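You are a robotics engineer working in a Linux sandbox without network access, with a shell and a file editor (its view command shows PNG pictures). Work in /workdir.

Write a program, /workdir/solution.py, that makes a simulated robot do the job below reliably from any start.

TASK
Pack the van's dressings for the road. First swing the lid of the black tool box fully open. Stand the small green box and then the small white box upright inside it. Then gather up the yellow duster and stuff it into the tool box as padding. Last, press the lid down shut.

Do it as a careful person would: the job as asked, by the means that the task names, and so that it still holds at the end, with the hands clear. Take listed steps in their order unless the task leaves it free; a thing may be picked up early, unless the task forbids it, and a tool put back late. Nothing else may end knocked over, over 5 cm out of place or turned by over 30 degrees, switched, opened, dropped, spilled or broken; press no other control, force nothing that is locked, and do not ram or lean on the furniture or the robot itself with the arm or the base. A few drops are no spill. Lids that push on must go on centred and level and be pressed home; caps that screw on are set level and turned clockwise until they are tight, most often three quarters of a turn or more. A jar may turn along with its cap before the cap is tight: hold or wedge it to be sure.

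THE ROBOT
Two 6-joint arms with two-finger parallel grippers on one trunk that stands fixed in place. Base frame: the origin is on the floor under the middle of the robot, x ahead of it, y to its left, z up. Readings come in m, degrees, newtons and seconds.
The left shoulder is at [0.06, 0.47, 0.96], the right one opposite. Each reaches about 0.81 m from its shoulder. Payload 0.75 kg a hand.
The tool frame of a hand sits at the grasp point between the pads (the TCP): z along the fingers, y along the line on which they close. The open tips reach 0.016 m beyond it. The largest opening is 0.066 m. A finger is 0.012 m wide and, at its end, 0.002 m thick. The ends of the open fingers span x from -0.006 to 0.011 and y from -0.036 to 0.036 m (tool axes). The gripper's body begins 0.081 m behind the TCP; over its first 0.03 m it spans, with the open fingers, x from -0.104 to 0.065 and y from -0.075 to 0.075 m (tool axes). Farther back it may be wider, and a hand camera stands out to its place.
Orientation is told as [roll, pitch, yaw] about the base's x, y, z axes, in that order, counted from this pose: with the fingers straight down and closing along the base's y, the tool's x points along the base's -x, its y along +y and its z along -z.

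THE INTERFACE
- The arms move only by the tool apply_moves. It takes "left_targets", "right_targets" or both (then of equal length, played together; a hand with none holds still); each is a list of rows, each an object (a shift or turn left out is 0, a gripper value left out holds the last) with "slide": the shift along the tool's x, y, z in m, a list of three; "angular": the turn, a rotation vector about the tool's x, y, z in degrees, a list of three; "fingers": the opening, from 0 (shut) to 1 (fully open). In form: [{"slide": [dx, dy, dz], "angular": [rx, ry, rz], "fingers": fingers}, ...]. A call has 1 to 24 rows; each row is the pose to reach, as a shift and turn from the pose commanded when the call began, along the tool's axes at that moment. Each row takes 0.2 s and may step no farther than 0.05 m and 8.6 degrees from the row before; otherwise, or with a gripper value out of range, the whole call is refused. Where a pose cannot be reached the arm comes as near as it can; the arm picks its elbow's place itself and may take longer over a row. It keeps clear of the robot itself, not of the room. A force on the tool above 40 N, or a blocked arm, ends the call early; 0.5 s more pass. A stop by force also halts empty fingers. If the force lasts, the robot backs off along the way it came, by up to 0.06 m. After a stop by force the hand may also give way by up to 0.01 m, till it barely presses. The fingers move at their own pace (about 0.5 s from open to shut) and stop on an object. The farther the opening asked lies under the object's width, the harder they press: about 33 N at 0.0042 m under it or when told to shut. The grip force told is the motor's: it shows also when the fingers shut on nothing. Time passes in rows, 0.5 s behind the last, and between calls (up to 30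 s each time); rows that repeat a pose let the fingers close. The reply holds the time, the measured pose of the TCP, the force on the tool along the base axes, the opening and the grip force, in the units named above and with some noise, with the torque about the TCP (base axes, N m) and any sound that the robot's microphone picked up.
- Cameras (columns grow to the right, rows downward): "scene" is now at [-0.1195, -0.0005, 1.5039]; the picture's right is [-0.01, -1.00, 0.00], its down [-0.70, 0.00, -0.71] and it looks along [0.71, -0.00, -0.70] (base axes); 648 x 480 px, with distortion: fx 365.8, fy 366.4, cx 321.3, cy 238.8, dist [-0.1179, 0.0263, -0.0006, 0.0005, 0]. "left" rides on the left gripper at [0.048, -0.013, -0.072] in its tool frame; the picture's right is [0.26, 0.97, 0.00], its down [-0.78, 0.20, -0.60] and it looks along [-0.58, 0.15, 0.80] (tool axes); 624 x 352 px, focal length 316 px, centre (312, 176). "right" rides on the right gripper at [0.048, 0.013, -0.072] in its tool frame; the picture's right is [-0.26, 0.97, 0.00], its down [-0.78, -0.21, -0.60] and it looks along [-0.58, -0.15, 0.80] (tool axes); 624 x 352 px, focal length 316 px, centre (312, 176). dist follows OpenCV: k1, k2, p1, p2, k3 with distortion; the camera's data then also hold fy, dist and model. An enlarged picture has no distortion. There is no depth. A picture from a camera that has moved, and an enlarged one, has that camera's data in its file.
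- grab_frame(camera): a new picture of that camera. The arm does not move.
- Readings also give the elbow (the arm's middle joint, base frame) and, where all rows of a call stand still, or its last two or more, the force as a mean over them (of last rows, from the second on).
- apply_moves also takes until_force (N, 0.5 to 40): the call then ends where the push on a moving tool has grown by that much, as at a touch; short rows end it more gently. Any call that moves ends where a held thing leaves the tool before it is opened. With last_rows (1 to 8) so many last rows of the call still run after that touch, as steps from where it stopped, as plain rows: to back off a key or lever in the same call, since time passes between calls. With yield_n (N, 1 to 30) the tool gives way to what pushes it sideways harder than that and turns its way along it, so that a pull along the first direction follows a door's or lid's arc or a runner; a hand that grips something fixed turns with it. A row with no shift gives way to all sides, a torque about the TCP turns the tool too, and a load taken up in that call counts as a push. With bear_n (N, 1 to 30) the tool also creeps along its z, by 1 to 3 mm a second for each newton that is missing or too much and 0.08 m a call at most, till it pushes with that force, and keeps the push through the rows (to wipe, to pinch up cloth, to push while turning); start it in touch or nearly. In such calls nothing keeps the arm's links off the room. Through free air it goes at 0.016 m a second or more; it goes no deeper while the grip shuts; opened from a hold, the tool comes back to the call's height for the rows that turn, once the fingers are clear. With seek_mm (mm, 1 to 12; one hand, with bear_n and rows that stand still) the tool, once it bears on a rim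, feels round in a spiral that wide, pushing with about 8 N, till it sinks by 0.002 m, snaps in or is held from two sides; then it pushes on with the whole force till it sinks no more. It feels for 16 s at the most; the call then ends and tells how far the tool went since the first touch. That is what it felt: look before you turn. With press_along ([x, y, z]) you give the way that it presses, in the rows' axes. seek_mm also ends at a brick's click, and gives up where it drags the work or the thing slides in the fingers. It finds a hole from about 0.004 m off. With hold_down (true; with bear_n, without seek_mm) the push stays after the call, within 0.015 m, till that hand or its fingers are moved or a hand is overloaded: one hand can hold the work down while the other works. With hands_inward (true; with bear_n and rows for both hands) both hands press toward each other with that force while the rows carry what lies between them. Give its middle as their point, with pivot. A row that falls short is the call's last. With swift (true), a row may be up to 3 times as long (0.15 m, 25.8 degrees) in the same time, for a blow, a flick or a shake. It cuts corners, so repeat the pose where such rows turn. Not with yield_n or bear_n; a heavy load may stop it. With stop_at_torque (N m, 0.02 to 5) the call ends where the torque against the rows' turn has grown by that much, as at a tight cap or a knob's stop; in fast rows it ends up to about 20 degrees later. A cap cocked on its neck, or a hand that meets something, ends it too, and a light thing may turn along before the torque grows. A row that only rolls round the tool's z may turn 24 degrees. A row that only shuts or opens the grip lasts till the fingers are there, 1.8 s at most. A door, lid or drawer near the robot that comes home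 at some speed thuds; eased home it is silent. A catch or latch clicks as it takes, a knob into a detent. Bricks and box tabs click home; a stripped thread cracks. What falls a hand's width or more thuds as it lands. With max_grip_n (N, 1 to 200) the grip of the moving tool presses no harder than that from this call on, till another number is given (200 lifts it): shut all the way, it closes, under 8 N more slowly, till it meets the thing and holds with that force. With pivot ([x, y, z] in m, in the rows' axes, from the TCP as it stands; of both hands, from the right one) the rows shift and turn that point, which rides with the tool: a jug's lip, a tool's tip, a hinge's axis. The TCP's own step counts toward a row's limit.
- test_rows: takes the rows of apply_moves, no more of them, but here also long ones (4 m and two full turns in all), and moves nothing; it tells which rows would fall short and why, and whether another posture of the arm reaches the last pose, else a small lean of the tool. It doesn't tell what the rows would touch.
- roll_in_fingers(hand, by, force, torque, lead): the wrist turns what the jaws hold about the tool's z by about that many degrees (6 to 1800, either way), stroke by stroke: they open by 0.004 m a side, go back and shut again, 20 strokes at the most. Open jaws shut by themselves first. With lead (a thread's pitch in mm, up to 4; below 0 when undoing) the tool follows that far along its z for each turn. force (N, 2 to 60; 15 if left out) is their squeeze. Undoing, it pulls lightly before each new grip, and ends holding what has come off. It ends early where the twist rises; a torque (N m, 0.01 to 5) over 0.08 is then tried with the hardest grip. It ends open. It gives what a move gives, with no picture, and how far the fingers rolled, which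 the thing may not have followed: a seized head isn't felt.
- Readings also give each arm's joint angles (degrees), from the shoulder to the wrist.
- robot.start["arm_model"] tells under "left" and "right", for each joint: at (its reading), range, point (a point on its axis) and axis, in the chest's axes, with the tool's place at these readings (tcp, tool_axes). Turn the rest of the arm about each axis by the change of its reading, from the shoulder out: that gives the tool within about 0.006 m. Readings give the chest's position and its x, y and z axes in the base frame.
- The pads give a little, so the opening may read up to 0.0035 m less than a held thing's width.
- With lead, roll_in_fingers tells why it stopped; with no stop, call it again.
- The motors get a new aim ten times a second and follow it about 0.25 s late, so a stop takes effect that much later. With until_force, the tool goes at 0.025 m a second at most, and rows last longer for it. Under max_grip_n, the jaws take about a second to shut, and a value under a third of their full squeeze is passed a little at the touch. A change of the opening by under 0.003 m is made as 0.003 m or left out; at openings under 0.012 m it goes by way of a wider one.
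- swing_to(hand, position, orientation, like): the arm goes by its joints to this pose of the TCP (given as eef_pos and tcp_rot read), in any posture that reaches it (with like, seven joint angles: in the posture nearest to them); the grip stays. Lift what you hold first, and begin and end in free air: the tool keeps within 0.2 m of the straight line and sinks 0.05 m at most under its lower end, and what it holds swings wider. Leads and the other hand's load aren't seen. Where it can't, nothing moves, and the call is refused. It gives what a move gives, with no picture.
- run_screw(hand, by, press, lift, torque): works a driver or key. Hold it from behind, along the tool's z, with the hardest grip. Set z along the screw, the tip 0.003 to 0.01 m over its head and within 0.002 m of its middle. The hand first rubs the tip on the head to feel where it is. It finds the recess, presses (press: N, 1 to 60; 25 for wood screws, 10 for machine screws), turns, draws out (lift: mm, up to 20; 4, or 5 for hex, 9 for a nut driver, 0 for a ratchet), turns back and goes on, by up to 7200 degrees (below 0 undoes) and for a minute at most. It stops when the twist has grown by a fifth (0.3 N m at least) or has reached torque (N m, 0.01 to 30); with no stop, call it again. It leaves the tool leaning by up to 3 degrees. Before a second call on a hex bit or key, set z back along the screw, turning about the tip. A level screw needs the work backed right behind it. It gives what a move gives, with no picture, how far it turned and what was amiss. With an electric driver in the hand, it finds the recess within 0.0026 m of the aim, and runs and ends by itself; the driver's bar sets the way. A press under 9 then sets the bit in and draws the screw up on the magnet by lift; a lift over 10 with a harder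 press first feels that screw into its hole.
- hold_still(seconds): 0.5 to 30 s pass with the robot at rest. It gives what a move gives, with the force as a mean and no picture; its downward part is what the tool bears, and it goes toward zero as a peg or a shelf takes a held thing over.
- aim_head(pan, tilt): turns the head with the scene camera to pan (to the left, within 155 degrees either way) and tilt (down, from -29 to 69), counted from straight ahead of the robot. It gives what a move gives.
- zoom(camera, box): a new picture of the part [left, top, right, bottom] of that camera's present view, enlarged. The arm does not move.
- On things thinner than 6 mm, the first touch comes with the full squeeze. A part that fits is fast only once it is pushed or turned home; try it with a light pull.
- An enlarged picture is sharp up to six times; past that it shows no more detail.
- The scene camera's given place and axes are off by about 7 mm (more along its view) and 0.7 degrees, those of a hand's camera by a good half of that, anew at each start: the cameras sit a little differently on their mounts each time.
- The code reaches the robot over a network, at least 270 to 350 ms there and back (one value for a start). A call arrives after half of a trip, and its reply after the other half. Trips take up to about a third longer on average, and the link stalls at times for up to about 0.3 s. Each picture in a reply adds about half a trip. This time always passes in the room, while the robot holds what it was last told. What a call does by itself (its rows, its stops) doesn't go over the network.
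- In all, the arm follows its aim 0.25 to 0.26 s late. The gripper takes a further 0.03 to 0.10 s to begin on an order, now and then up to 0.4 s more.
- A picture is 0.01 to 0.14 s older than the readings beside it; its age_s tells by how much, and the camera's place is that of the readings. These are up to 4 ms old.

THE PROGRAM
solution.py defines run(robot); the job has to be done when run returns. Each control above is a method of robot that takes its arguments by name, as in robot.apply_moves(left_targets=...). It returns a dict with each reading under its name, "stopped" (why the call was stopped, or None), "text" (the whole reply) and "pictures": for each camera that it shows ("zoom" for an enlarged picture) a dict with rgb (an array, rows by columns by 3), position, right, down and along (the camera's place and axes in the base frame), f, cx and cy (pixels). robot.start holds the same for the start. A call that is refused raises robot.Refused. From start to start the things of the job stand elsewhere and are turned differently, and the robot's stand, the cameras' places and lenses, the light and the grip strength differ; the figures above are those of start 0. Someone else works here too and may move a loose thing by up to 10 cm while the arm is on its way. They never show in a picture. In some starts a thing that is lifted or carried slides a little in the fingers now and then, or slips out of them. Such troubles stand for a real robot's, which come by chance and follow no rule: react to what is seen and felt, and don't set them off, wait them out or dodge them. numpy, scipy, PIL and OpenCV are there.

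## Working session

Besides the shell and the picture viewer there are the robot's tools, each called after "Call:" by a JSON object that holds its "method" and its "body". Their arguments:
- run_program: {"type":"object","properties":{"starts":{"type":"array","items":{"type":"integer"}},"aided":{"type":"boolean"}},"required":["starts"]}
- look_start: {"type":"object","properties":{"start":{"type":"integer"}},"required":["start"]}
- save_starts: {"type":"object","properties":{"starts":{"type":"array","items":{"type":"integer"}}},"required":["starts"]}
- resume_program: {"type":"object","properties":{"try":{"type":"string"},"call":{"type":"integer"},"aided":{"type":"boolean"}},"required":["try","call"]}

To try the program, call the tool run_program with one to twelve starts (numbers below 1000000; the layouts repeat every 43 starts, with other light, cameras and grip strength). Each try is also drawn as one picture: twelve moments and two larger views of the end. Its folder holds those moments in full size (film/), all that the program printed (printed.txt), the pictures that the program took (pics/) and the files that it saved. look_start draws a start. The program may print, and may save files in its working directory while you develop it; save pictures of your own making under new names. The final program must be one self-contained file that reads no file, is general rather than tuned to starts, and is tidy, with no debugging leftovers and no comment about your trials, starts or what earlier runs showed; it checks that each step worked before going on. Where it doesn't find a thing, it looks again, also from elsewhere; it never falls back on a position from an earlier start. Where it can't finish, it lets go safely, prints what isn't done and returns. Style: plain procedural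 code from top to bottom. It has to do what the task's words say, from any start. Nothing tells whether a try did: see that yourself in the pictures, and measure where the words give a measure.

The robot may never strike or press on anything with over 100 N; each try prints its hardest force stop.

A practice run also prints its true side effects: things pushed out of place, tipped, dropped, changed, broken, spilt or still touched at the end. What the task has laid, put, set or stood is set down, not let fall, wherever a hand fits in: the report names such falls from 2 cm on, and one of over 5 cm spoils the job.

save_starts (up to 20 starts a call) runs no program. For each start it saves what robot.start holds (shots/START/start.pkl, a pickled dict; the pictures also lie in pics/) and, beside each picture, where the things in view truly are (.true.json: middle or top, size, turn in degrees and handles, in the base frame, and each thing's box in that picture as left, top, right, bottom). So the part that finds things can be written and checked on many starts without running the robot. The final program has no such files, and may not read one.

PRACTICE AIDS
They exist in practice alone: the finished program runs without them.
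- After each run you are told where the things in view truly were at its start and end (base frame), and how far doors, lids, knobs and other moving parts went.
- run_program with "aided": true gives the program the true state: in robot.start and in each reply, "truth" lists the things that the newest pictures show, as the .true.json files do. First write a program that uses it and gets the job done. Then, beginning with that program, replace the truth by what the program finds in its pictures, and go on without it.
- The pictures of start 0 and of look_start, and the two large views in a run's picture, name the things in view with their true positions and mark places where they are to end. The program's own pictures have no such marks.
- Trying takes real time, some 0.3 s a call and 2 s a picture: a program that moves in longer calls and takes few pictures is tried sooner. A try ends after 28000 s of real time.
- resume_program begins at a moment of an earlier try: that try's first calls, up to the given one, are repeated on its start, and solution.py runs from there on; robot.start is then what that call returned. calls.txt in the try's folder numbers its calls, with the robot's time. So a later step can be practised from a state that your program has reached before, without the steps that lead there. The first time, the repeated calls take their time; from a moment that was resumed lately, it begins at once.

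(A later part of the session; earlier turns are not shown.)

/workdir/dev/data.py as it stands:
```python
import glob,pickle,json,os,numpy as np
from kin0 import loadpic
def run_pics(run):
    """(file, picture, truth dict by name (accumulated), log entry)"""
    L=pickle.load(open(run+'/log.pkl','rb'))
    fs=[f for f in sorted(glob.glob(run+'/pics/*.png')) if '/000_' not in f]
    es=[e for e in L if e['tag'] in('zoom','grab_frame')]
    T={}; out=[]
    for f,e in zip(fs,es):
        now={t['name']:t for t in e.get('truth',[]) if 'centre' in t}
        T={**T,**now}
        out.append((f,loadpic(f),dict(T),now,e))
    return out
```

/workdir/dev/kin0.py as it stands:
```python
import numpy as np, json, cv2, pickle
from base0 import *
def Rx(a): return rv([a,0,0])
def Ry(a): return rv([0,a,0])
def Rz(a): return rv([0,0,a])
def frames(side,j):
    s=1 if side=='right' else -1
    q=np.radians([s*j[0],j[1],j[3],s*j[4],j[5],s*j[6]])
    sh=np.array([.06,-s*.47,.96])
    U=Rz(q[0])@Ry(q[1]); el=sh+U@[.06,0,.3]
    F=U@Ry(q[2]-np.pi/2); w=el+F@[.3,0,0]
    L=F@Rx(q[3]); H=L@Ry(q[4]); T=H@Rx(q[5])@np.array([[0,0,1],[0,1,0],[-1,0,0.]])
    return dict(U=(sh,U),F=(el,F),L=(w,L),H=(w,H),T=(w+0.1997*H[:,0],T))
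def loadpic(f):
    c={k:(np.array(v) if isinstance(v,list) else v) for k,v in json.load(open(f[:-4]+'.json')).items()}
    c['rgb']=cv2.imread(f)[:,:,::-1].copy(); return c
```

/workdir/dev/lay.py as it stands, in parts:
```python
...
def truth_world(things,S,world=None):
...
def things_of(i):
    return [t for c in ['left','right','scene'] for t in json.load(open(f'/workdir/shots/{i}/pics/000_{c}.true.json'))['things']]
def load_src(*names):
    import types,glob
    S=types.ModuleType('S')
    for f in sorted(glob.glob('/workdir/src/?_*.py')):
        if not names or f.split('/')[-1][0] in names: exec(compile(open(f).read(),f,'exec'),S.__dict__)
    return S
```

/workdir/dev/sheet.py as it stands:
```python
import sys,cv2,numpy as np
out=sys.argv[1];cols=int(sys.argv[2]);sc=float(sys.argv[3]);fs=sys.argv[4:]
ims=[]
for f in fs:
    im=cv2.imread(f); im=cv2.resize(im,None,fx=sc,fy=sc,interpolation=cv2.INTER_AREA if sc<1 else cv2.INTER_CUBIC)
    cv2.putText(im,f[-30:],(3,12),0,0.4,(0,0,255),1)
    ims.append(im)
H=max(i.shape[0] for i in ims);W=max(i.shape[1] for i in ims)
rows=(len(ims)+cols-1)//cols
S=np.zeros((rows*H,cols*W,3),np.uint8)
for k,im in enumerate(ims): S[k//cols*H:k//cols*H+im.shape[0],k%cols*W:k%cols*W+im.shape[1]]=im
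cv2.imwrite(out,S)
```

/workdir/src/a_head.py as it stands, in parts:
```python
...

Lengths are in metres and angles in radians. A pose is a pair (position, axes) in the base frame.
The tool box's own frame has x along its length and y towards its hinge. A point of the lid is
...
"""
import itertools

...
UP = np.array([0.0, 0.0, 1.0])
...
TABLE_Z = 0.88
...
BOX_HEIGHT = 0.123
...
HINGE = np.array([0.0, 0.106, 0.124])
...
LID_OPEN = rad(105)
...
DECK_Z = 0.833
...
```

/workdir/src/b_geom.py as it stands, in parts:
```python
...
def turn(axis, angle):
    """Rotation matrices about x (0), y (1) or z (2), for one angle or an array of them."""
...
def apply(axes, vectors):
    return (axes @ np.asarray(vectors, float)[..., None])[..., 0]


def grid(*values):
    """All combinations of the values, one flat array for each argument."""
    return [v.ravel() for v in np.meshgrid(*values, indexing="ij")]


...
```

View /workdir/runs/013_start33/film.png

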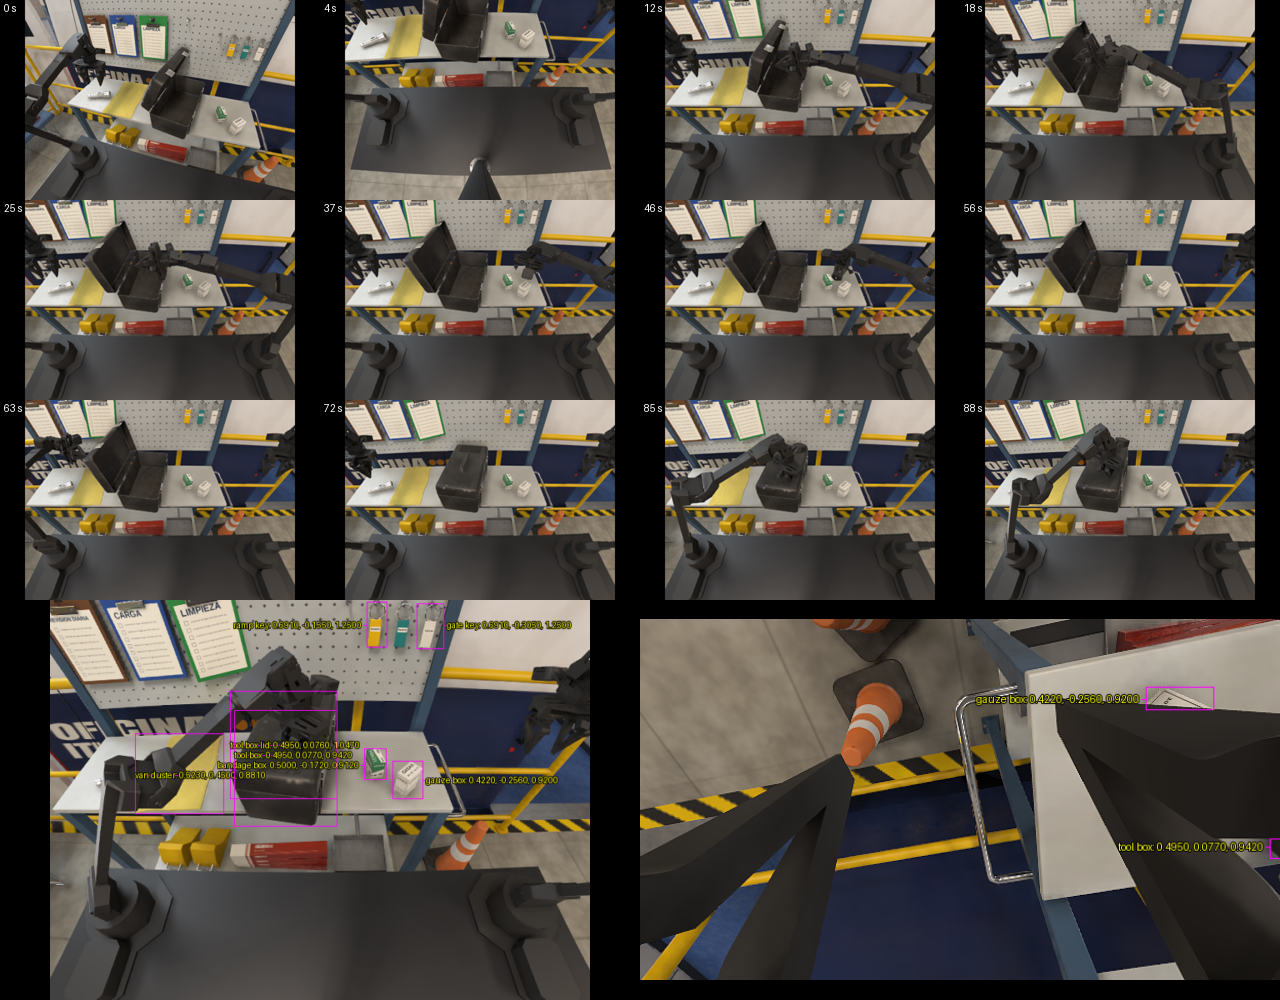

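```bash
cd /workdir && cat > src/f_see.py <<'E'


# ---------------------------------------------------------------- seeing

EDGE_FACES = np.array([(a * np.eye(3)[i - 2], b * np.eye(3)[i - 1]) for i in range(3) for a in (-1, 1) for b in (-1, 1)])
EDGE_WAYS = np.repeat(np.eye(3), 4, 0)
DECK = [-0.2, 0.2, 0.61]


def view_of(picture, mount=np.zeros(6)):
    """A picture with its camera's pose, set right by a shift and a turn along the camera's own axes."""
    axes = np.stack([picture[key] for key in ("right", "down", "along")], -1)
    return {**picture, "position": picture["position"] + axes @ mount[:3],
            "axes": axes @ Rotation.from_rotvec(mount[3:]).as_matrix()}


def project(view, points):
    x, y, z = np.moveaxis((np.float32(points) - np.float32(view["position"])) @ np.float32(view["axes"]), -1, 0)
    z = np.maximum(z, 0.01)
    x, y = x / z, y / z
    if "dist" in view:
        k1, k2, p1, p2 = map(float, view["dist"][:4])
        r = x * x + y * y
        bulge = 1 + r * (k1 + r * k2) + 2 * (p1 * y + p2 * x)
        x, y = x * bulge + p2 * r, y * bulge + p1 * r
    return float(view["cx"]) + float(view["f"]) * x, float(view["cy"]) + float(view.get("fy", view["f"])) * y


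def sample(view, image, points):
    """The image's values at points of the room; not a number where they lie outside it."""
    u, v = (np.float32(c).reshape(len(points), -1) for c in project(view, points))
    values = cv2.remap(image, u, v, cv2.INTER_LINEAR, borderValue=(np.nan,) * 4)
    return values.reshape(points.shape[:-1] + image.shape[2:])


def blur(view, image, size, at):
    """Smooth an image over a length in the room, as seen at a point."""
    return cv2.GaussianBlur(image, (0, 0), max(size * view["f"] / ((at - view["position"]) @ view["axes"][:, 2]), 0.5))


def edge_steps(view, image, centres, frames, half, reach, radius=0.0, count=12):
    """For cuboids with rounded edges: the image's outward step at points of each edge,
    each edge's apparent length, and how many of its two faces are turned to the camera."""
    first, second = EDGE_FACES[:, 0], EDGE_FACES[:, 1]
    radius = np.repeat(radius * np.ones(3), 4)[:, None]
    middles, ways = (first + second) * (half - radius), EDGE_WAYS * (half - radius.max())
    eye = (view["position"] - centres)[:, None] @ frames - middles
    a, b = (eye * first).sum(-1, keepdims=True), (eye * second).sum(-1, keepdims=True)
    outward = np.sign(a) * (a * second - b * first) / np.hypot(a, b)
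    to_room = np.swapaxes(frames, -1, -2)
    runs = np.float32(np.linspace(-0.9, 0.9, count)[:, None] * (ways @ to_room)[:, :, None])
    inner, outer = (sample(view, image, runs + np.float32(
        centres[:, None] + (middles + (radius + s) * outward) @ to_room)[:, :, None]) for s in (-reach, reach))
    lengths = ways.sum(-1) * np.hypot(a, b)[..., 0] / np.linalg.norm(eye, axis=-1)
    return np.nan_to_num(outer - inner), lengths, (a[..., 0] > 0) * 1 + (b[..., 0] > 0)


def outline_score(view, image, centres, frames, half, reach, radius=0.0, count=12):
    """The length of cuboids' outlines along which the image rises outwards."""
    steps, lengths, faces = edge_steps(view, image, centres, frames, half, reach, radius, count)
    return 2 * (np.tanh(steps / 0.6).mean(-1) * lengths * (faces == 1)).sum(-1)


def refine(score, guess, spread, rounds=12):
    """Climb to a score's peak by drawing trials round the best ones so far."""
    rng = np.random.default_rng(0)
    shape = np.diag(spread) ** 2
    for _ in range(rounds):
        trials = rng.multivariate_normal(guess, shape, 160)
        best = trials[np.argsort(-score(trials))[:16]]
        shape = 0.3 * shape + 0.7 * (best - guess).T @ (best - guess) / len(best)
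        guess = best.mean(0)
    return guess, score(guess[None])[0]


def unlike_black(view):
    """An image that is low on dark grey things and high on light or coloured ones."""
    levels = np.log(cv2.GaussianBlur(np.float32(view["rgb"]), (0, 0), 0.6) + 10)
    return levels.max(-1) + 1.2 * np.ptp(levels, axis=-1)


def camera_mount(picture):
    """How the scene camera is off its given pose, from the outline of the robot's own deck."""
    view, mount = view_of(picture), np.zeros(6)
    back, front, side = DECK
    middle, half = np.array([(front + back) / 2, 0, DECK_Z - 0.001]), np.array([(front - back) / 2, side, 0.001])
    usual = np.array([0.007] * 3 + [0.012] * 3)
    for reach, spread in ((0.012, 1), (0.003, 0.5)):
        image = blur(view, unlike_black(view), 0.6 * reach, middle)

        def score(mounts):
            undo = view["axes"] @ Rotation.from_rotvec(-mounts[:, 3:]).as_matrix() @ view["axes"].T
            centres = view["position"] + apply(undo, middle - view["position"] - mounts[:, :3] @ view["axes"].T)
            return (outline_score(view, image, centres, undo, half, reach, count=60)
                    - 0.002 * ((mounts / usual) ** 2).sum(-1))

        mount = refine(score, mount, spread * usual, 25)[0]
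    return mount


TUB = [0.197, 0.1, 0.123, 0.003, 0.012]
LID = [0.2, 0.003, 0.209, 0.05, 0.012]


def box_score(view, image, reach, trials):
    """How well tool boxes, given as (x, y, yaw, lid angle), match the dark outline in a picture."""
    feet = np.column_stack([trials[:, :2], np.full(len(trials), TABLE_Z)])
    frames = turn(2, trials[:, 2])
    lids = frames @ turn(0, -trials[:, 3])
    return (outline_score(view, image, feet + UP * TUB[2] / 2, frames, np.array([TUB[0], TUB[1], TUB[2] / 2]), reach,
                          [TUB[3], TUB[3], TUB[4]])
            + outline_score(view, image, feet + apply(frames, HINGE) + apply(lids, [0, -(LID[1] + LID[2]) / 2, LID[3] / 2]), lids,
                            np.array([LID[0], (LID[2] - LID[1]) / 2, LID[3] / 2]), reach, LID[4]))


def peaks(trials, scores, apart, count):
    """The best trials that differ from each other."""
    found = []
    for _ in range(count):
        found.append(trials[np.argmax(scores)])
        scores = np.where(np.all(np.abs(trials - found[-1]) < apart, -1), -np.inf, scores)
    return found


def fit_box(view, trials):
    """The tool box that best fits a picture, starting from rough trials, and its score."""
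    middle = np.array([*trials[:, :2].mean(0), TABLE_Z + BOX_HEIGHT])
    plain = unlike_black(view)
    scores = {reach: functools.partial(box_score, view, blur(view, plain, 0.6 * reach, middle), reach)
              for reach in (0.022, 0.008, 0.003)}
    rough = np.concatenate([scores[0.022](part) for part in np.array_split(trials, len(trials) // 2000 + 1)])
    spread = np.array([0.015, 0.015, 0.08, 0.1])
    fits = [refine(scores[0.008], guess, spread, 7) for guess in peaks(trials, rough, 5 * spread, 5)]
    return refine(scores[0.003], max(fits, key=lambda fit: fit[1])[0], 0.25 * spread)
E
sed -i 's/^import itertools/import functools\nimport itertools/' src/a_head.py
cat > dev/p1.py <<'E'
from data import *; from lay import *; import cv2,time
S=load_src('a','b','f')
def draw(view,im,centre,frame,half,col=(255,0,0)):
    for (a,b),w in zip(S.EDGE_FACES,S.EDGE_WAYS):
        P=centre+((a+b)*half+np.linspace(-1,1,20)[:,None]*w*half)@frame.T
        u,v=S.project(view,P); cv2.polylines(im,[np.int32(np.stack([u,v],-1)*16)],False,col,1,cv2.LINE_AA,4)
if __name__=='__main__':
  # back-project deck edges with the nominal camera
  for run in sorted(glob.glob('/workdir/runs/01[23]_*')):
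    f,c,T,now,e=run_pics(run)[0]; v=S.view_of(c); im=S.unlike_black(v)
    X,Y=np.meshgrid(np.arange(-.45,.35,.001),np.arange(-.8,.8,.001),indexing='ij')
    top=S.sample(v,im,np.stack([X,Y,0*X+.833],-1))
    px=np.nanmean(top[:,950:1100],1)+np.nanmean(top[:,500:650],1); d=px[4:]-px[:-4]; xs=X[2:-2,0]
    py=np.nanmean(top[560:610],0); dy=py[4:]-py[:-4]; ys=Y[0,2:-2]
    d=np.nan_to_num(d);dy=np.nan_to_num(dy)
    print(run[-8:],c['f'],'front',xs[(xs>.1)&(xs<.23)][np.argmax(d[(xs>.1)&(xs<.23)])].round(3),'back',xs[xs<0][np.argmin(d[xs<0])].round(3),ys[ys>.57][np.argmax(dy[ys>.57])].round(3),ys[ys<-.57][np.argmin(dy[ys<-.57])].round(3))
E
cd dev && python3 p1.py 2>&1 | grep -v -i warn
```

```text
  px=np.nanmean(top[:,950:1100],1)+np.nanmean(top[:,500:650],1); d=px[4:]-px[:-4]; xs=X[2:-2,0]
  py=np.nanmean(top[560:610],0); dy=py[4:]-py[:-4]; ys=Y[0,2:-2]
_start19 315.7 front 0.175 back -0.251 0.797 -0.6
2_start2 332.0 front 0.179 back -0.245 0.754 -0.763
3_start0 365.8 front 0.177 back -0.247 0.673 -0.609
_start16 330.9 front 0.18 back -0.244 0.76 -0.767
_start23 379.0 front 0.166 back -0.248 0.641 -0.591
_start26 294.7 front 0.16 back -0.254 0.602 -0.591
_start30 383.7 front 0.18 back -0.239 0.638 -0.6
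_start31 363.8 front 0.166 back -0.254 0.67 -0.6
_start33 328.3 front 0.185 back -0.236 0.769 -0.782
_start42 354.4 front 0.179 back -0.239 0.698 -0.597
3_start6 366.3 front 0.172 back -0.248 0.669 -0.607
3_start8 323.7 front 0.177 back -0.246 0.603 -0.617
```

```bash
cd /workdir && sed -i 's/^DECK = .*/DECK = [-0.245, 0.175, 0.6]/' src/f_see.py && cat > dev/p2.py <<'E'
from p1 import *
import sys
ims=[]; E0=[];E1=[]
for run in sorted(glob.glob('/workdir/runs/01[23]_*')):
    P=run_pics(run); t=time.time()
    m=S.camera_mount(P[0][1]); print(run[-8:],'mount',(m[:3]*1000).round(1),np.degrees(m[3:]).round(2),'%.1fs'%(time.time()-t))
    v=S.view_of(P[0][1],m); im=P[0][1]['rgb'].copy(); b,fr,sd=S.DECK
    draw(v,im,np.array([(b+fr)/2,0,.833]),np.eye(3),np.array([(fr-b)/2,sd,0])); ims.append(im)
    for f,c,T,now,e in P:
        if e['tag']!='zoom' or e['args']['box'][3]-e['args']['box'][1]<200: continue
        w=truth_world(T.values(),S); tr=np.array([*w['box'],w['lid']])
        out=[]
        for mm in (m*0,m):
            v=S.view_of(c,mm); t=time.time()
            fit,sc=S.fit_box(v,tr+np.stack(S.grid([-.02,0,.02],[-.02,0,.02],[-.1,.1],np.radians(np.arange(0,110,15))-tr[3]),-1))
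            out.append((fit-tr)*[1000,1000,57.3,57.3])
        E0.append(out[0]);E1.append(out[1])
        print('   ',f[-12:-9],'lid %5.1f'%np.degrees(tr[3]),out[0].round(1),out[1].round(1),'%.2f %.1fs'%(sc,time.time()-t))
for E in E0,E1: print(np.mean(E,0).round(1),np.std(E,0).round(1))
cv2.imwrite('../pics/s1.png',np.vstack([np.hstack(ims[:2]),np.hstack(ims[2:4])])[:,:,::-1])
E
cd dev && python3 p2.py
```

```text
_start19 mount [ 1.3 11.2  7.1] [ 1.03  0.26 -0.74] 1.3s
    007 lid  68.0 [-11.2   4.2  -1.    2.1] [-9.3 -0.4  0.   0.5] 1.37 0.8s
    021 lid 105.0 [-9.3  3.9 -0.6  1.1] [-7.6 -1.   0.4  3.6] 1.52 0.9s
    077 lid 105.0 [-9.2  3.9 -0.7  1. ] [-7.7 -1.   0.3  3.6] 1.52 0.6s
    098 lid 105.0 [-9.3  3.9 -0.6  1. ] [-7.7 -1.6  0.5  3.6] 1.49 0.9s
    100 lid 105.0 [-9.3  3.9 -0.6  1. ] [-7.7 -1.6  0.5  3.7] 1.50 0.8s
    120 lid 105.0 [-6.1  6.7 -1.  -2. ] [-6.8 -0.9 -0.1  2.3] 0.92 0.9s
    128 lid   2.4 [-3.3  8.  -2.2 -5.7] [-5.1  3.6 -0.7 -6.3] 0.80 0.9s
    137 lid  -0.0 [-1.4  6.  -2.9  2. ] [-4.7  3.3 -0.5 -3.6] 0.66 0.8s
2_start2 mount [ 2.6 13.2  6.9] [ 0.73 -0.19 -0.27] 1.4s
    007 lid  68.0 [ 1.6  3.2 -0.4 16.8] [-4.6 -1.6  1.2  5.6] 0.61 0.9s
    017 lid 105.0 [ -9.9  57.8  -4.4 -97.6] [-16.2  57.5  -4.2 -98.5] 0.68 0.8s
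    071 lid 105.0 [-10.1  58.8  -4.4 -97.6] [-16.5  57.9  -4.2 -98.4] 0.68 1.0s
    096 lid 105.0 [-10.1  57.9  -4.4 -97.6] [-6.9 10.2 -2.2 -8. ] 0.62 0.5s
    098 lid 105.0 [ -9.8  57.7  -4.4 -97.7] [-6.8 10.6 -2.3 -7.9] 0.63 0.4s
    108 lid  -0.0 [-5.6  3.9 -0.5  5.6] [-14.7  10.2   0.5   7.9] 0.66 0.6s
    124 lid  -0.0 [-5.5  3.9 -1.2  5.6] [-14.8  10.4  -0.3   7.9] 0.66 0.4s
3_start0 mount [-7.9  7.7  4.4] [ 0.47  0.2  -0.73] 0.8s
    007 lid  68.0 [-0.4 -3.9 -1.2  0.4] [ 0.7  8.8  0.8 -1.5] 0.65 0.4s
    016 lid 105.0 [-26.8 -28.8   1.1 -10.7] [-14.   -2.5   0.9 -10.2] 0.51 0.5s
    031 lid 105.0 [-23.3 -24.4   1.3 -10.2] [-11.1   0.3   1.2  -6.4] 0.52 0.5s
    040 lid   2.4 [ -3.4  -4.8  -1.  113.2] [ -3.4   3.6  -1.3 114.3] 0.50 0.5s
_start16 mount [-1.4 13.7  8.6] [ 0.67  0.21 -0.29] 1.4s
    007 lid  68.0 [-8.3  4.2 -1.1  4.2] [-17.8   1.6  -1.1   2. ] 1.12 0.9s
    016 lid 105.0 [-1.8  3.6  0.1  3.5] [-15.6   2.2  -0.3   9.5] 1.23 0.8s
    027 lid 105.0 [-1.9  3.7  0.1  3.6] [-15.7   2.4  -0.3   9.4] 1.22 0.9s
    046 lid 105.0 [-7.5  5.2 -0.2  1.1] [-17.    6.    0.2   7.2] 1.17 0.7s
    067 lid 105.0 [-3.   4.   0.3  4.9] [-9.7  3.6 -0.4  0.7] 1.10 1.0s
    083 lid  69.4 [-2.   4.6  0.2  2.4] [-6.1  3.4  0.1 -0.7] 1.11 0.9s
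    090 lid  -0.0 [-0.7  2.4  0.8 37.8] [-22.2  -2.1  10.8  40.8] 0.57 0.9s
_start23 mount [-7.5  1.8 -5.3] [ 0.68  0.41 -0.61] 1.7s
    007 lid  68.0 [-35.3  -7.8  -2.    1.8] [-20.6   4.2  -1.2   2.9] 1.02 0.9s
    019 lid 105.0 [-34.7  -4.9  -2.7   2.6] [-18.4   4.   -1.4   9.1] 1.10 0.6s
    030 lid 105.0 [-34.8  -4.9  -2.8   2.4] [-17.2   6.9  -0.8  11. ] 1.10 0.4s
    051 lid  67.0 [-34.5  -8.6  -2.2   2. ] [-20.7   4.6  -1.5   3.1] 1.01 0.5s
    058 lid   2.4 [ 2.9  5.9 -0.2 25.2] [-5.8 -1.4  0.7 32.2] 0.89 0.7s
_start26 mount [-8.1  5.3 -2.4] [ 1.31  0.57 -0.11] 1.7s
    007 lid  68.0 [ -52.   -29.1  -10.  -100.9] [-22.2 -28.6 -10.3 -98.4] 0.58 0.8s
    016 lid 105.0 [-11.2   2.5   0.4   1.9] [ -35.3    1.7    0.2 -125.8] 0.85 1.0s
    027 lid 105.0 [-11.1   2.7   0.4   2. ] [ -35.6    1.9    0.3 -125.9] 0.85 0.8s
    039 lid   2.3 [-15.4   7.8   2.1  -6. ] [-0.9  7.2  1.5 -0.1] 0.60 0.5s
_start30 mount [ -1.9  -7.9 -10.2] [-0.83 -0.35 -0.53] 1.7s
    007 lid  68.0 [ 7.2 -6.2 -0.9 -2.4] [-17.2  -0.4  -0.2   3.7] 1.00 1.0s
    021 lid  91.0 [-14.   -2.8  -0.9   8.9] [-17.3   0.7   0.2   8. ] 0.76 0.7s
    033 lid 104.9 [-12.6  -6.4  -0.1  11.2] [-9.6 -1.6  0.2  4.9] 0.83 0.9s
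    047 lid 104.9 [-12.8  -5.8  -0.3  11. ] [-8.9 -1.3  0.3  4.4] 0.83 0.9s
    068 lid 105.0 [-6.4 -6.9 -0.1  6.6] [-8.4 -1.1  1.   5.2] 0.90 0.9s
    088 lid 105.0 [-6.8 -5.1 -0.7  7.5] [-8.6  0.1  0.3  5.8] 0.87 0.9s
    106 lid  68.3 [ -7.   -0.8   0.8 -13.3] [ -9.9   0.1   1.3 -12.4] 1.00 0.4s
    114 lid   2.2 [ 2.8 -2.4 -0.2 -5.2] [-1.9  3.3  0.6 -4.2] 0.80 0.4s
_start31 mount [-6.5  6.2  5.1] [ 1.09  0.48 -0.  ] 1.6s
    007 lid  68.0 [-8.4 -8.1 -0.5 -2.3] [-1.2 -2.7 -0.   0.3] 0.66 0.9s
    015 lid 105.0 [-26.    7.2  -1.8 -14.9] [  -4.2   -8.4   -1.7 -118.9] 0.64 0.5s
    024 lid 105.0 [-26.1   7.1  -1.9 -15. ] [  -4.7   -8.6   -2.  -119. ] 0.64 0.5s
    033 lid   2.4 [-13.5   0.6   0.1  94.1] [-3.9  1.3 -0.1 99.1] 0.47 0.5s
_start33 mount [-8.  14.4  2.1] [ 0.29 -0.01 -0.02] 1.4s
    007 lid  68.0 [10.4 -1.  -0.   0.4] [-3.7  1.2 -0.1  1. ] 0.71 0.5s
    017 lid 105.0 [ 8.4 -7.3 -2.1  3.9] [-6.  -1.9 -1.5  3.8] 0.72 0.7s
    033 lid 105.0 [ 8.4 -7.3 -2.1  4. ] [-6.2 -1.7 -1.6  3.9] 0.72 0.9s
    040 lid  -0.0 [ -6.5 -29.5 -11.    5.8] [-16.6 -20.6 -11.1   4.1] 0.39 0.8s
_start42 mount [-3.3 14.  -8.1] [ 0.77  0.09 -0.67] 1.2s
    007 lid  68.0 [-12.1  -4.4  -1.6   2.8] [-15.1  -0.8  -0.2   2.8] 1.06 0.4s
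    018 lid 103.8 [-10.4  -3.   -0.2  13.6] [-13.6   0.7   0.1   7.7] 1.16 0.5s
    028 lid 103.8 [-10.2  -2.9  -0.3  13.9] [-13.3   0.7   0.1   8.2] 1.16 0.4s
    047 lid  69.4 [-12.   -2.9  -1.7   3. ] [-15.2   0.5  -0.3   2.9] 1.05 0.5s
    058 lid   2.3 [ 8.4  0.5 -0.1 28.3] [-0.8  1.7  0.6 -6. ] 0.76 0.5s
3_start6 mount [1.5 2.4 0.1] [ 0.39 -0.46 -0.01] 0.9s
    007 lid  68.0 [ 19.7   4.2  -1.9 -85. ] [-68.9 -10.4   0.2 -63.1] 0.50 0.4s
    018 lid 105.0 [-1.4  3.3 -0.6  0.2] [ -13.9    6.9    0.5 -123.1] 0.87 0.4s
    031 lid 105.0 [-1.1  3.3 -0.5  0.2] [ -13.7    6.8    0.5 -123.1] 0.87 0.4s
    042 lid   2.4 [  5.1 -24.  -11.2  -5.4] [  3.3 -18.4 -10.5  -2.6] 0.44 0.4s
3_start8 mount [-4.2  5.3  5.9] [ 0.29 -0.11  0.25] 1.3s
    007 lid  68.0 [-1.8 -6.2 -0.8  3.1] [-1.6 -1.5  0.4  0.6] 0.80 0.4s
    019 lid 105.0 [ -2.7  -7.6   0.7 -95.4] [-1.5  8.   2.2 -2.3] 0.66 0.4s
    034 lid 105.0 [ -2.7  -7.7   0.7 -94.8] [-1.7  8.1  2.2 -2.3] 0.66 0.4s
    044 lid   2.3 [-3.9 -3.8 -1.1 10.7] [-5.6  1.7 -2.   6.6] 0.75 0.4s
[-8.5  1.4 -1.4 -6. ] [12.2 17.   2.5 39.2]
[-11.5   2.3  -0.5 -11.2] [10.5 12.   2.9 47.2]
```

View /workdir/pics/s1.png

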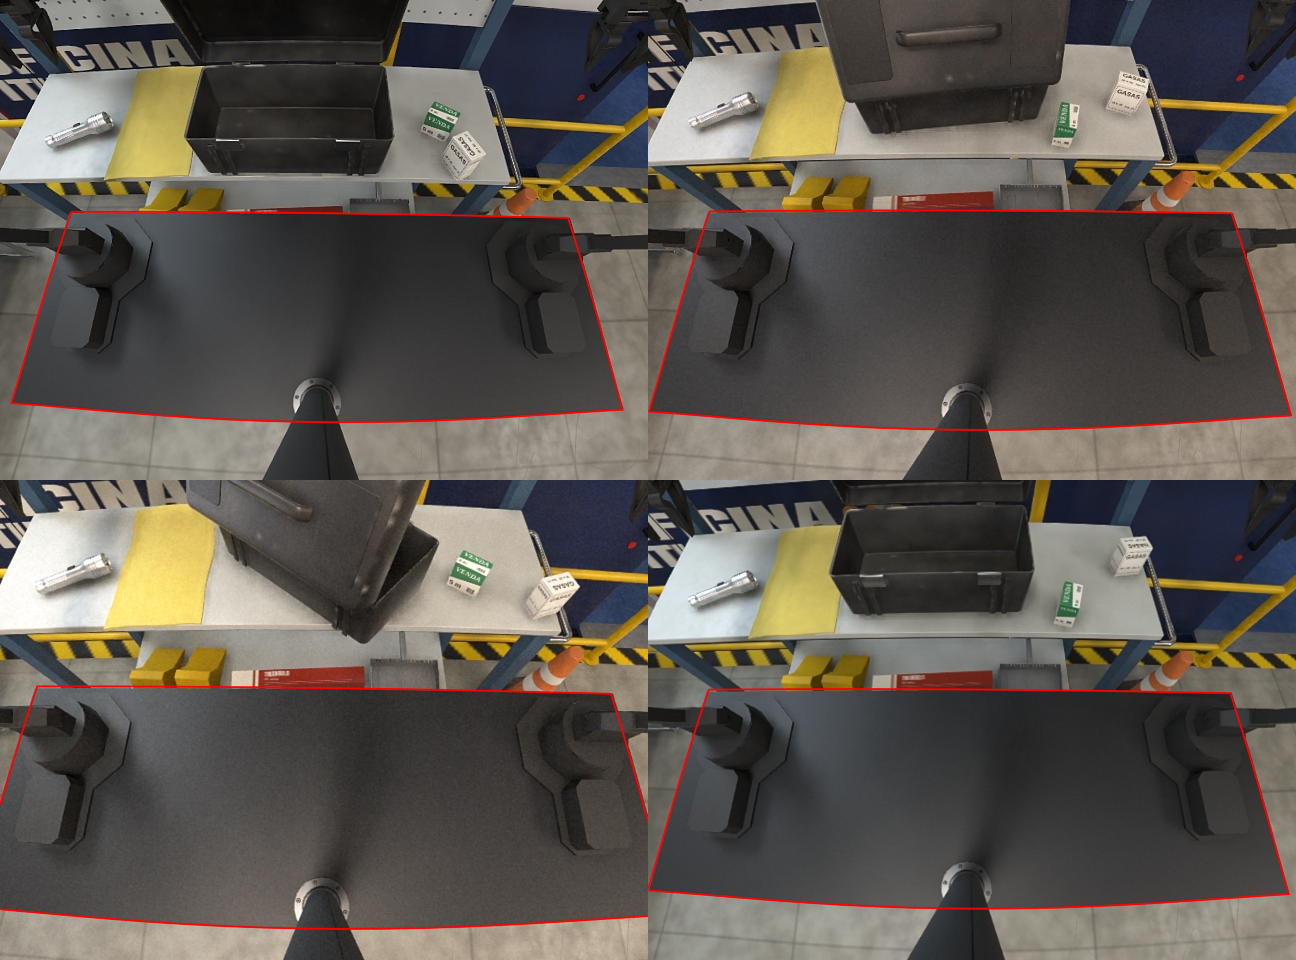

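```bash
cd /workdir && python3 - <<'E'
s=open('src/f_see.py').read()
a=s.index('def edge_steps'); b=s.index('def refine')
s=s[:a]+'''def edge_points(view, cuboid, reach, radius=0.0, count=12):
    """For rows of cuboids with rounded edges: points just inside and just outside each edge,
    each edge's apparent length, and how many of its two faces are turned to the camera."""
    centres, frames, half = cuboid
    first, second = EDGE_FACES[:, 0], EDGE_FACES[:, 1]
    radius = np.repeat(radius * np.ones(3), 4)[:, None]
    middles, ways = (first + second) * (half - radius), EDGE_WAYS * half
    eye = (view["position"] - centres)[:, None] @ frames - middles
    a, b = (eye * first).sum(-1, keepdims=True), (eye * second).sum(-1, keepdims=True)
    outward = np.sign(a) * (a * second - b * first) / np.hypot(a, b)
    to_room = np.swapaxes(frames, -1, -2)
    runs = np.float32(np.linspace(-0.85, 0.85, count)[:, None] * (ways @ to_room)[:, :, None])
    inner, outer = (runs + np.float32(centres[:, None] + (middles + (radius + s) * outward) @ to_room)[:, :, None]
                    for s in (-reach, reach))
    lengths = 2 * ways.sum(-1) * np.hypot(a, b)[..., 0] / np.linalg.norm(eye, axis=-1)
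    return inner, outer, lengths, (a[..., 0] > 0) * 1 + (b[..., 0] > 0)


def first_hit(view, cuboid, points):
    """What part of the way to each point a ray from the camera goes before it meets the cuboid."""
    centres, frames, half = (np.float32(part) for part in cuboid)
    eye = (np.float32(view["position"]) - centres)[..., None, :] @ frames
    rays = (np.float32(points) - np.float32(view["position"])).reshape(len(points), -1, 3) @ frames + 1e-9
    middle, span = -eye / rays, half / np.abs(rays)
    enter, leave = (functools.reduce(pick, np.moveaxis(middle + s * span, -1, 0))
                    for pick, s in ((np.maximum, -1), (np.minimum, 1)))
    return np.where((enter < leave) & (leave > 0), enter, np.inf).reshape(points.shape[:-1])


def outline_score(view, image, cuboid, reach, radius=0.0, count=12, beside=None):
    """The length of a cuboid's outline along which the image rises outwards, less a part of the rest."""
    inner, outer, lengths, faces = edge_points(view, cuboid, reach, radius, count)
    support = np.nan_to_num(np.tanh((sample(view, image, outer) - sample(view, image, inner)) / 0.6) - 0.2)
    if beside is not None:
        support *= np.isinf(first_hit(view, beside, outer))
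    return (support.mean(-1) * lengths * (faces == 1)).sum(-1)


'''+s[b:]
s=s.replace("outline_score(view, image, centres, undo, half, reach, count=60)","outline_score(view, image, (centres, undo, half), reach, count=60)")
a=s.index('def box_score'); b=s.index('def peaks')
s=s[:a]+'''def box_cuboids(trials):
    feet = np.column_stack([trials[:, :2], np.full(len(trials), TABLE_Z)])
    frames = turn(2, trials[:, 2])
    lids = frames @ turn(0, -trials[:, 3])
    return ((feet + UP * TUB[2] / 2, frames, np.array([TUB[0], TUB[1], TUB[2] / 2])),
            (feet + apply(frames, HINGE) + apply(lids, [0, -(LID[1] + LID[2]) / 2, LID[3] / 2]), lids,
             np.array([LID[0], (LID[2] - LID[1]) / 2, LID[3] / 2])))


def box_score(view, image, reach, trials):
    """How well tool boxes, given as (x, y, yaw, lid angle), match the dark outline in a picture."""
    tub, lid = box_cuboids(trials)
    return (outline_score(view, image, tub, reach, [TUB[3], TUB[3], TUB[4]], beside=lid)
            + outline_score(view, image, lid, reach, LID[4], beside=tub)
            - np.abs(trials[:, 3] - np.clip(trials[:, 3], 0, LID_OPEN + 0.05)))


'''+s[b:]
open('src/f_see.py','w').write(s)
E
cat > dev/p3.py <<'E'
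from p1 import *
ims=[]
for run,ks in (('013_start0',(2,3)),('013_start16',(2,3)),('013_start33',(2,8))):
    P=run_pics('/workdir/runs/'+run); m=S.camera_mount(P[0][1])
    for k in ks:
        f,c,T,now,e=P[k]; w=truth_world(T.values(),S); tr=np.array([*w['box'],w['lid']]); v=S.view_of(c,m)
        im=np.uint8(255*(c['rgb']/255)**.6)
        for cub in S.box_cuboids(tr[None]): draw(v,im,cub[0][0],cub[1][0],cub[2])
        for ca in w['cartons'].values(): draw(v,im,ca['centre'],ca['axes'],ca['size']/2,(0,0,255))
        ims.append(cv2.resize(im,(780,578),interpolation=cv2.INTER_CUBIC))
cv2.imwrite('../pics/s1.png',np.vstack([np.hstack(ims[i:i+2]) for i in (0,2,4)])[:,:,::-1])
E
cd dev; python3 p3.py
```

```text
(no output)
```

View /workdir/pics/s1.png

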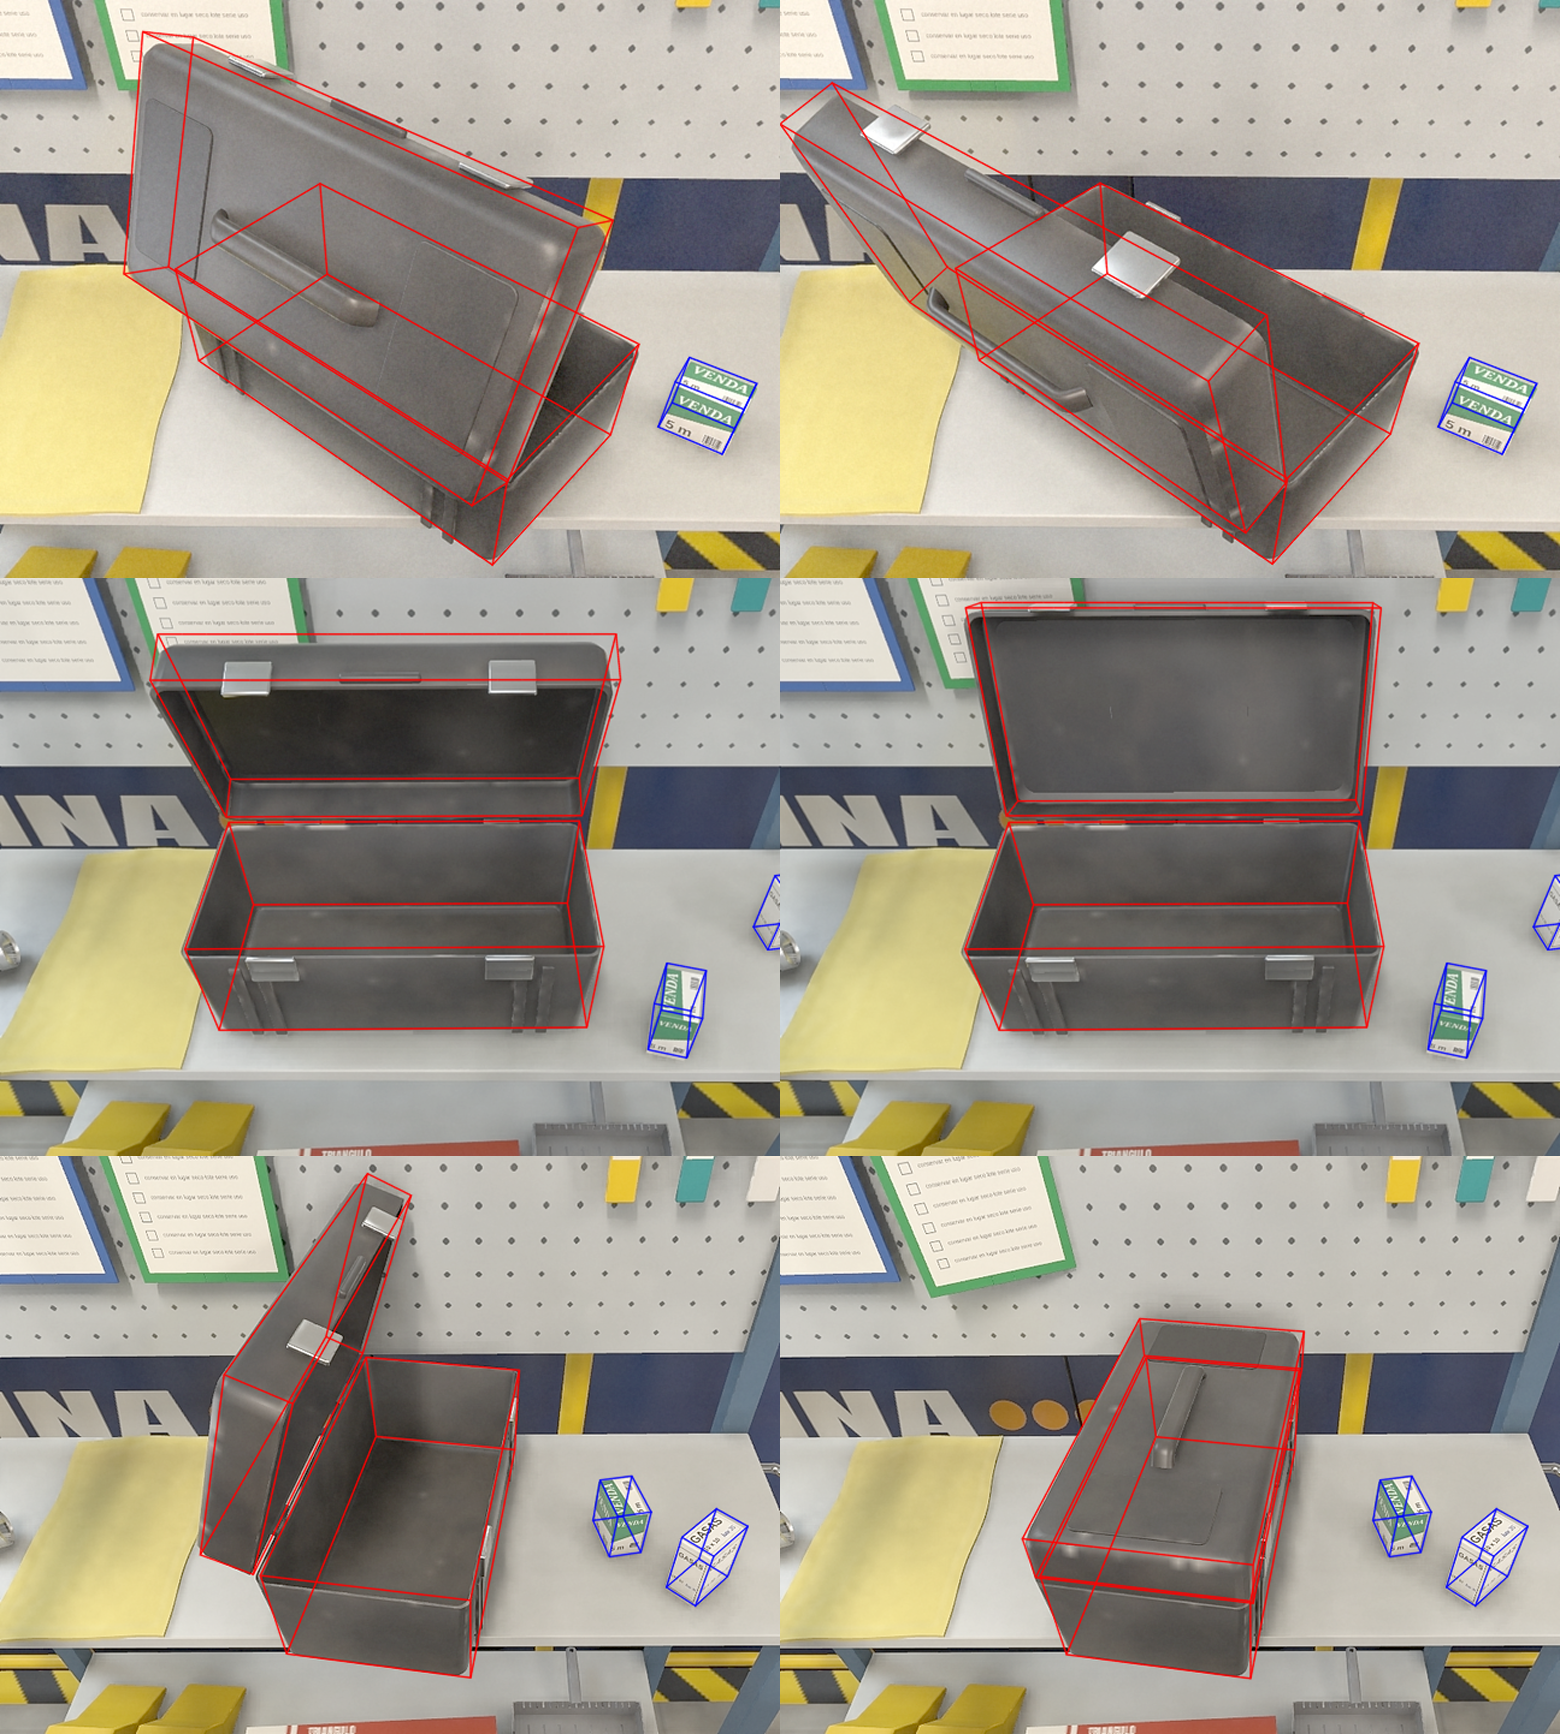

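```bash
cd /workdir && python3 - <<'E'
s=open('src/f_see.py').read()
s=s.replace("radius = np.repeat(radius * np.ones(3), 4)[:, None]","radius = np.reshape(radius, (-1, 1))")
s=s.replace("TUB = [0.197, 0.1, 0.123, 0.003, 0.012]\nLID = [0.2, 0.003, 0.209, 0.05, 0.012]","TUB = [0.197, 0.1, 0.123, 0.003, 0.012]\nLID = [0.197, 0.006, 0.206, 0.05, 0.012, 0.012]\nRISE = EDGE_FACES[:, :, 2].sum(-1).astype(int)")
s=s.replace("[TUB[3], TUB[3], TUB[4]], beside=lid","np.array([TUB[4], 0, TUB[3]])[RISE], beside=lid").replace("reach, LID[4], beside=tub","reach, np.array([LID[4], LID[5], 0])[RISE], beside=tub")
open('src/f_see.py','w').write(s)
E
cat > dev/p4.py <<'E'
from p1 import *
from scipy.optimize import minimize
R=[]
for run in sorted(glob.glob('/workdir/runs/01[23]_*')):
    P=run_pics(run); m=S.camera_mount(P[0][1]); items=[]; seen=set()
    for f,c,T,now,e in P:
        if e['tag']!='zoom' or e['args']['box'][3]-e['args']['box'][1]<200: continue
        w=truth_world(T.values(),S); tr=np.array([*w['box'],w['lid']]); key=round(tr[3]*3)
        if key in seen: continue
        seen.add(key); v=S.view_of(c,m)
        items.append((c,tr,S.blur(v,S.unlike_black(v),.6*.003,np.array([*tr[:2],1.]))))
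    v=S.view_of(P[0][1]); R.append(dict(name=run[-8:],m=m,m0=m.copy(),items=items,deck=(P[0][1],S.blur(v,S.unlike_black(v),.6*.003,np.array([0,0,.833])))))
def boxes(r,m): return np.mean([S.box_score(S.view_of(c,m),im,.003,tr[None])[0] for c,tr,im in r['items']])
def deck(r,m):
    b,f,s=S.DECK; c,im=r['deck']
    return S.outline_score(S.view_of(c,m),im,(np.array([[(b+f)/2,0,.832]]),np.eye(3)[None],np.array([(f-b)/2,s,.001])),.003,count=60)[0]
U=np.array([.007]*3+[.012]*3)
for it in range(3):
    for r in R:
        r['m']=S.refine(lambda M:np.array([boxes(r,m)+.5*deck(r,m)-.001*((m/U)**2).sum() for m in M]),r['m'],U*.25,7)[0]
    def f(p):
        S.TUB[:]=p[:5]/1e3; S.LID[:]=p[5:11]/1e3; return -sum(boxes(r,r['m']) for r in R)
    p=minimize(f,np.array(S.TUB+S.LID)*1e3,method='Powell',options=dict(xtol=.1,ftol=1e-3,maxiter=2,direc=np.eye(11))); f(p.x)
    def g(p):
        S.DECK[:]=p/1e3; return -sum(deck(r,r['m']) for r in R)
    q=minimize(g,np.array(S.DECK)*1e3,method='Powell',options=dict(xtol=.1,ftol=1e-3,maxiter=2)); g(q.x)
    print(p.x.round(1),p.fun,q.x.round(1),q.fun,flush=True)
K=np.array([1e3]*3+[57.3]*3)
for r in R: print(r['name'],(r['m']*K).round(2),((r['m']-r['m0'])*K).round(2))
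print((np.mean([r['m'] for r in R],0)*K).round(2))
E
cd dev; time python3 p4.py
```

```text
[198.4  99.3 121.2   1.5  12.4 198.5   2.8 207.1  51.2   8.9   9.8] -5.970624678597749 [-244.   174.8  601.9] -17.069016390203007
[199.3  99.7 119.9   3.5  14.4 198.7   2.6 207.8  50.6   9.3   9.2] -6.610587781107048 [-243.9  175.2  602.8] -17.27633759422919
[199.1 101.  119.2   5.8  17.1 199.1   2.4 208.1  50.2  10.6   8.7] -6.787815365782931 [-243.8  175.7  603.3] -17.483654927485816
_start19 [ 2.44 12.23  4.67  1.3   0.2  -0.67] [ 2.44 -1.06 -2.05  0.09 -0.11  0.09]
2_start2 [ 7.68 18.8   3.95  1.34 -0.42 -0.14] [ 3.5   4.75 -2.71  0.53 -0.16  0.12]
3_start0 [-1.94 15.16  2.1   1.21 -0.07 -0.58] [ 0.16  1.76 -2.03  0.27 -0.03  0.04]
_start16 [ 4.96 22.5   4.26  1.6  -0.07 -0.17] [ 6.35  8.29 -4.02  0.88 -0.28  0.09]
_start23 [ 0.21 23.43 -7.37  2.5   0.2  -0.58] [ 7.7  19.22 -0.87  1.59 -0.15 -0.02]
_start26 [ 1.09  5.89 -4.27  1.49  0.19  0.14] [ 8.25 -0.1  -1.84  0.12 -0.35  0.25]
_start30 [ -2.43  23.49 -12.85   1.8   -0.27  -0.62] [-1.6  18.15 -2.5   1.61  0.03 -0.09]
_start31 [-13.03   3.57   4.52   0.97   0.78  -0.11] [-7.75 -9.47 -0.22 -0.67  0.33 -0.12]
_start33 [-4.83 -3.14  4.01 -1.04 -0.16  0.08] [  2.65 -18.8    2.29  -1.46  -0.12   0.08]
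_start42 [-7.500e-01  2.605e+01 -1.100e+01  1.860e+00  1.000e-02 -6.000e-01] [-4.36 14.21 -3.19  1.26  0.2  -0.03]
3_start6 [ 7.02 -7.52  4.44 -0.48 -0.46 -0.05] [-1.100e-01 -2.246e+01  2.600e+00 -1.810e+00 -1.000e-02 -5.000e-02]
3_start8 [-4.51  3.83  5.44  0.24 -0.1   0.25] [ 1.15 -2.18 -0.54 -0.09 -0.06  0.04]
[-3.400e-01  1.202e+01 -1.800e-01  1.070e+00 -1.000e-02 -2.500e-01]
real	3m7.820s
user	2m33.640s
sys	0m0.884s
```

```bash
cd /workdir && python3 dev/sheet.py pics/s1.png 4 0.6 runs/013_start0/pics/017_zoom.png runs/013_start16/pics/017_zoom.png runs/013_start23/pics/020_zoom.png runs/013_start26/pics/017_zoom.png runs/013_start30/pics/034_zoom.png runs/013_start31/pics/016_zoom.png runs/013_start33/pics/018_zoom.png runs/013_start42/pics/019_zoom.png runs/013_start6/pics/019_zoom.png runs/013_start8/pics/020_zoom.png
cat > dev/p5.py <<'E'
from p1 import *
# crops of all 43 layouts: both cartons in the start picture
ims=[]
for i in range(43):
    c=loadpic(f'/workdir/shots/{i}/pics/000_scene.png'); w=truth_world(things_of(i),S); v=S.view_of(c)
    P=np.mean([k['centre'] for k in w['cartons'].values()],0); u,vv=map(int,S.project(v,P))
    im=cv2.copyMakeBorder(c['rgb'],100,100,100,100,0)[vv+100-45:vv+100+45,u+100-70:u+100+70]
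    im=cv2.resize(im,None,fx=1.55,fy=1.55,interpolation=cv2.INTER_CUBIC); cv2.putText(im,str(i),(2,14),0,.5,(255,0,0),2); ims.append(im)
ims+=[ims[0]*0]*6
cv2.imwrite('../pics/s2.png',np.vstack([np.hstack(ims[i:i+7]) for i in range(0,49,7)])[:,:,::-1])
E
cd dev; python3 p5.py
```

```text
(no output)
```

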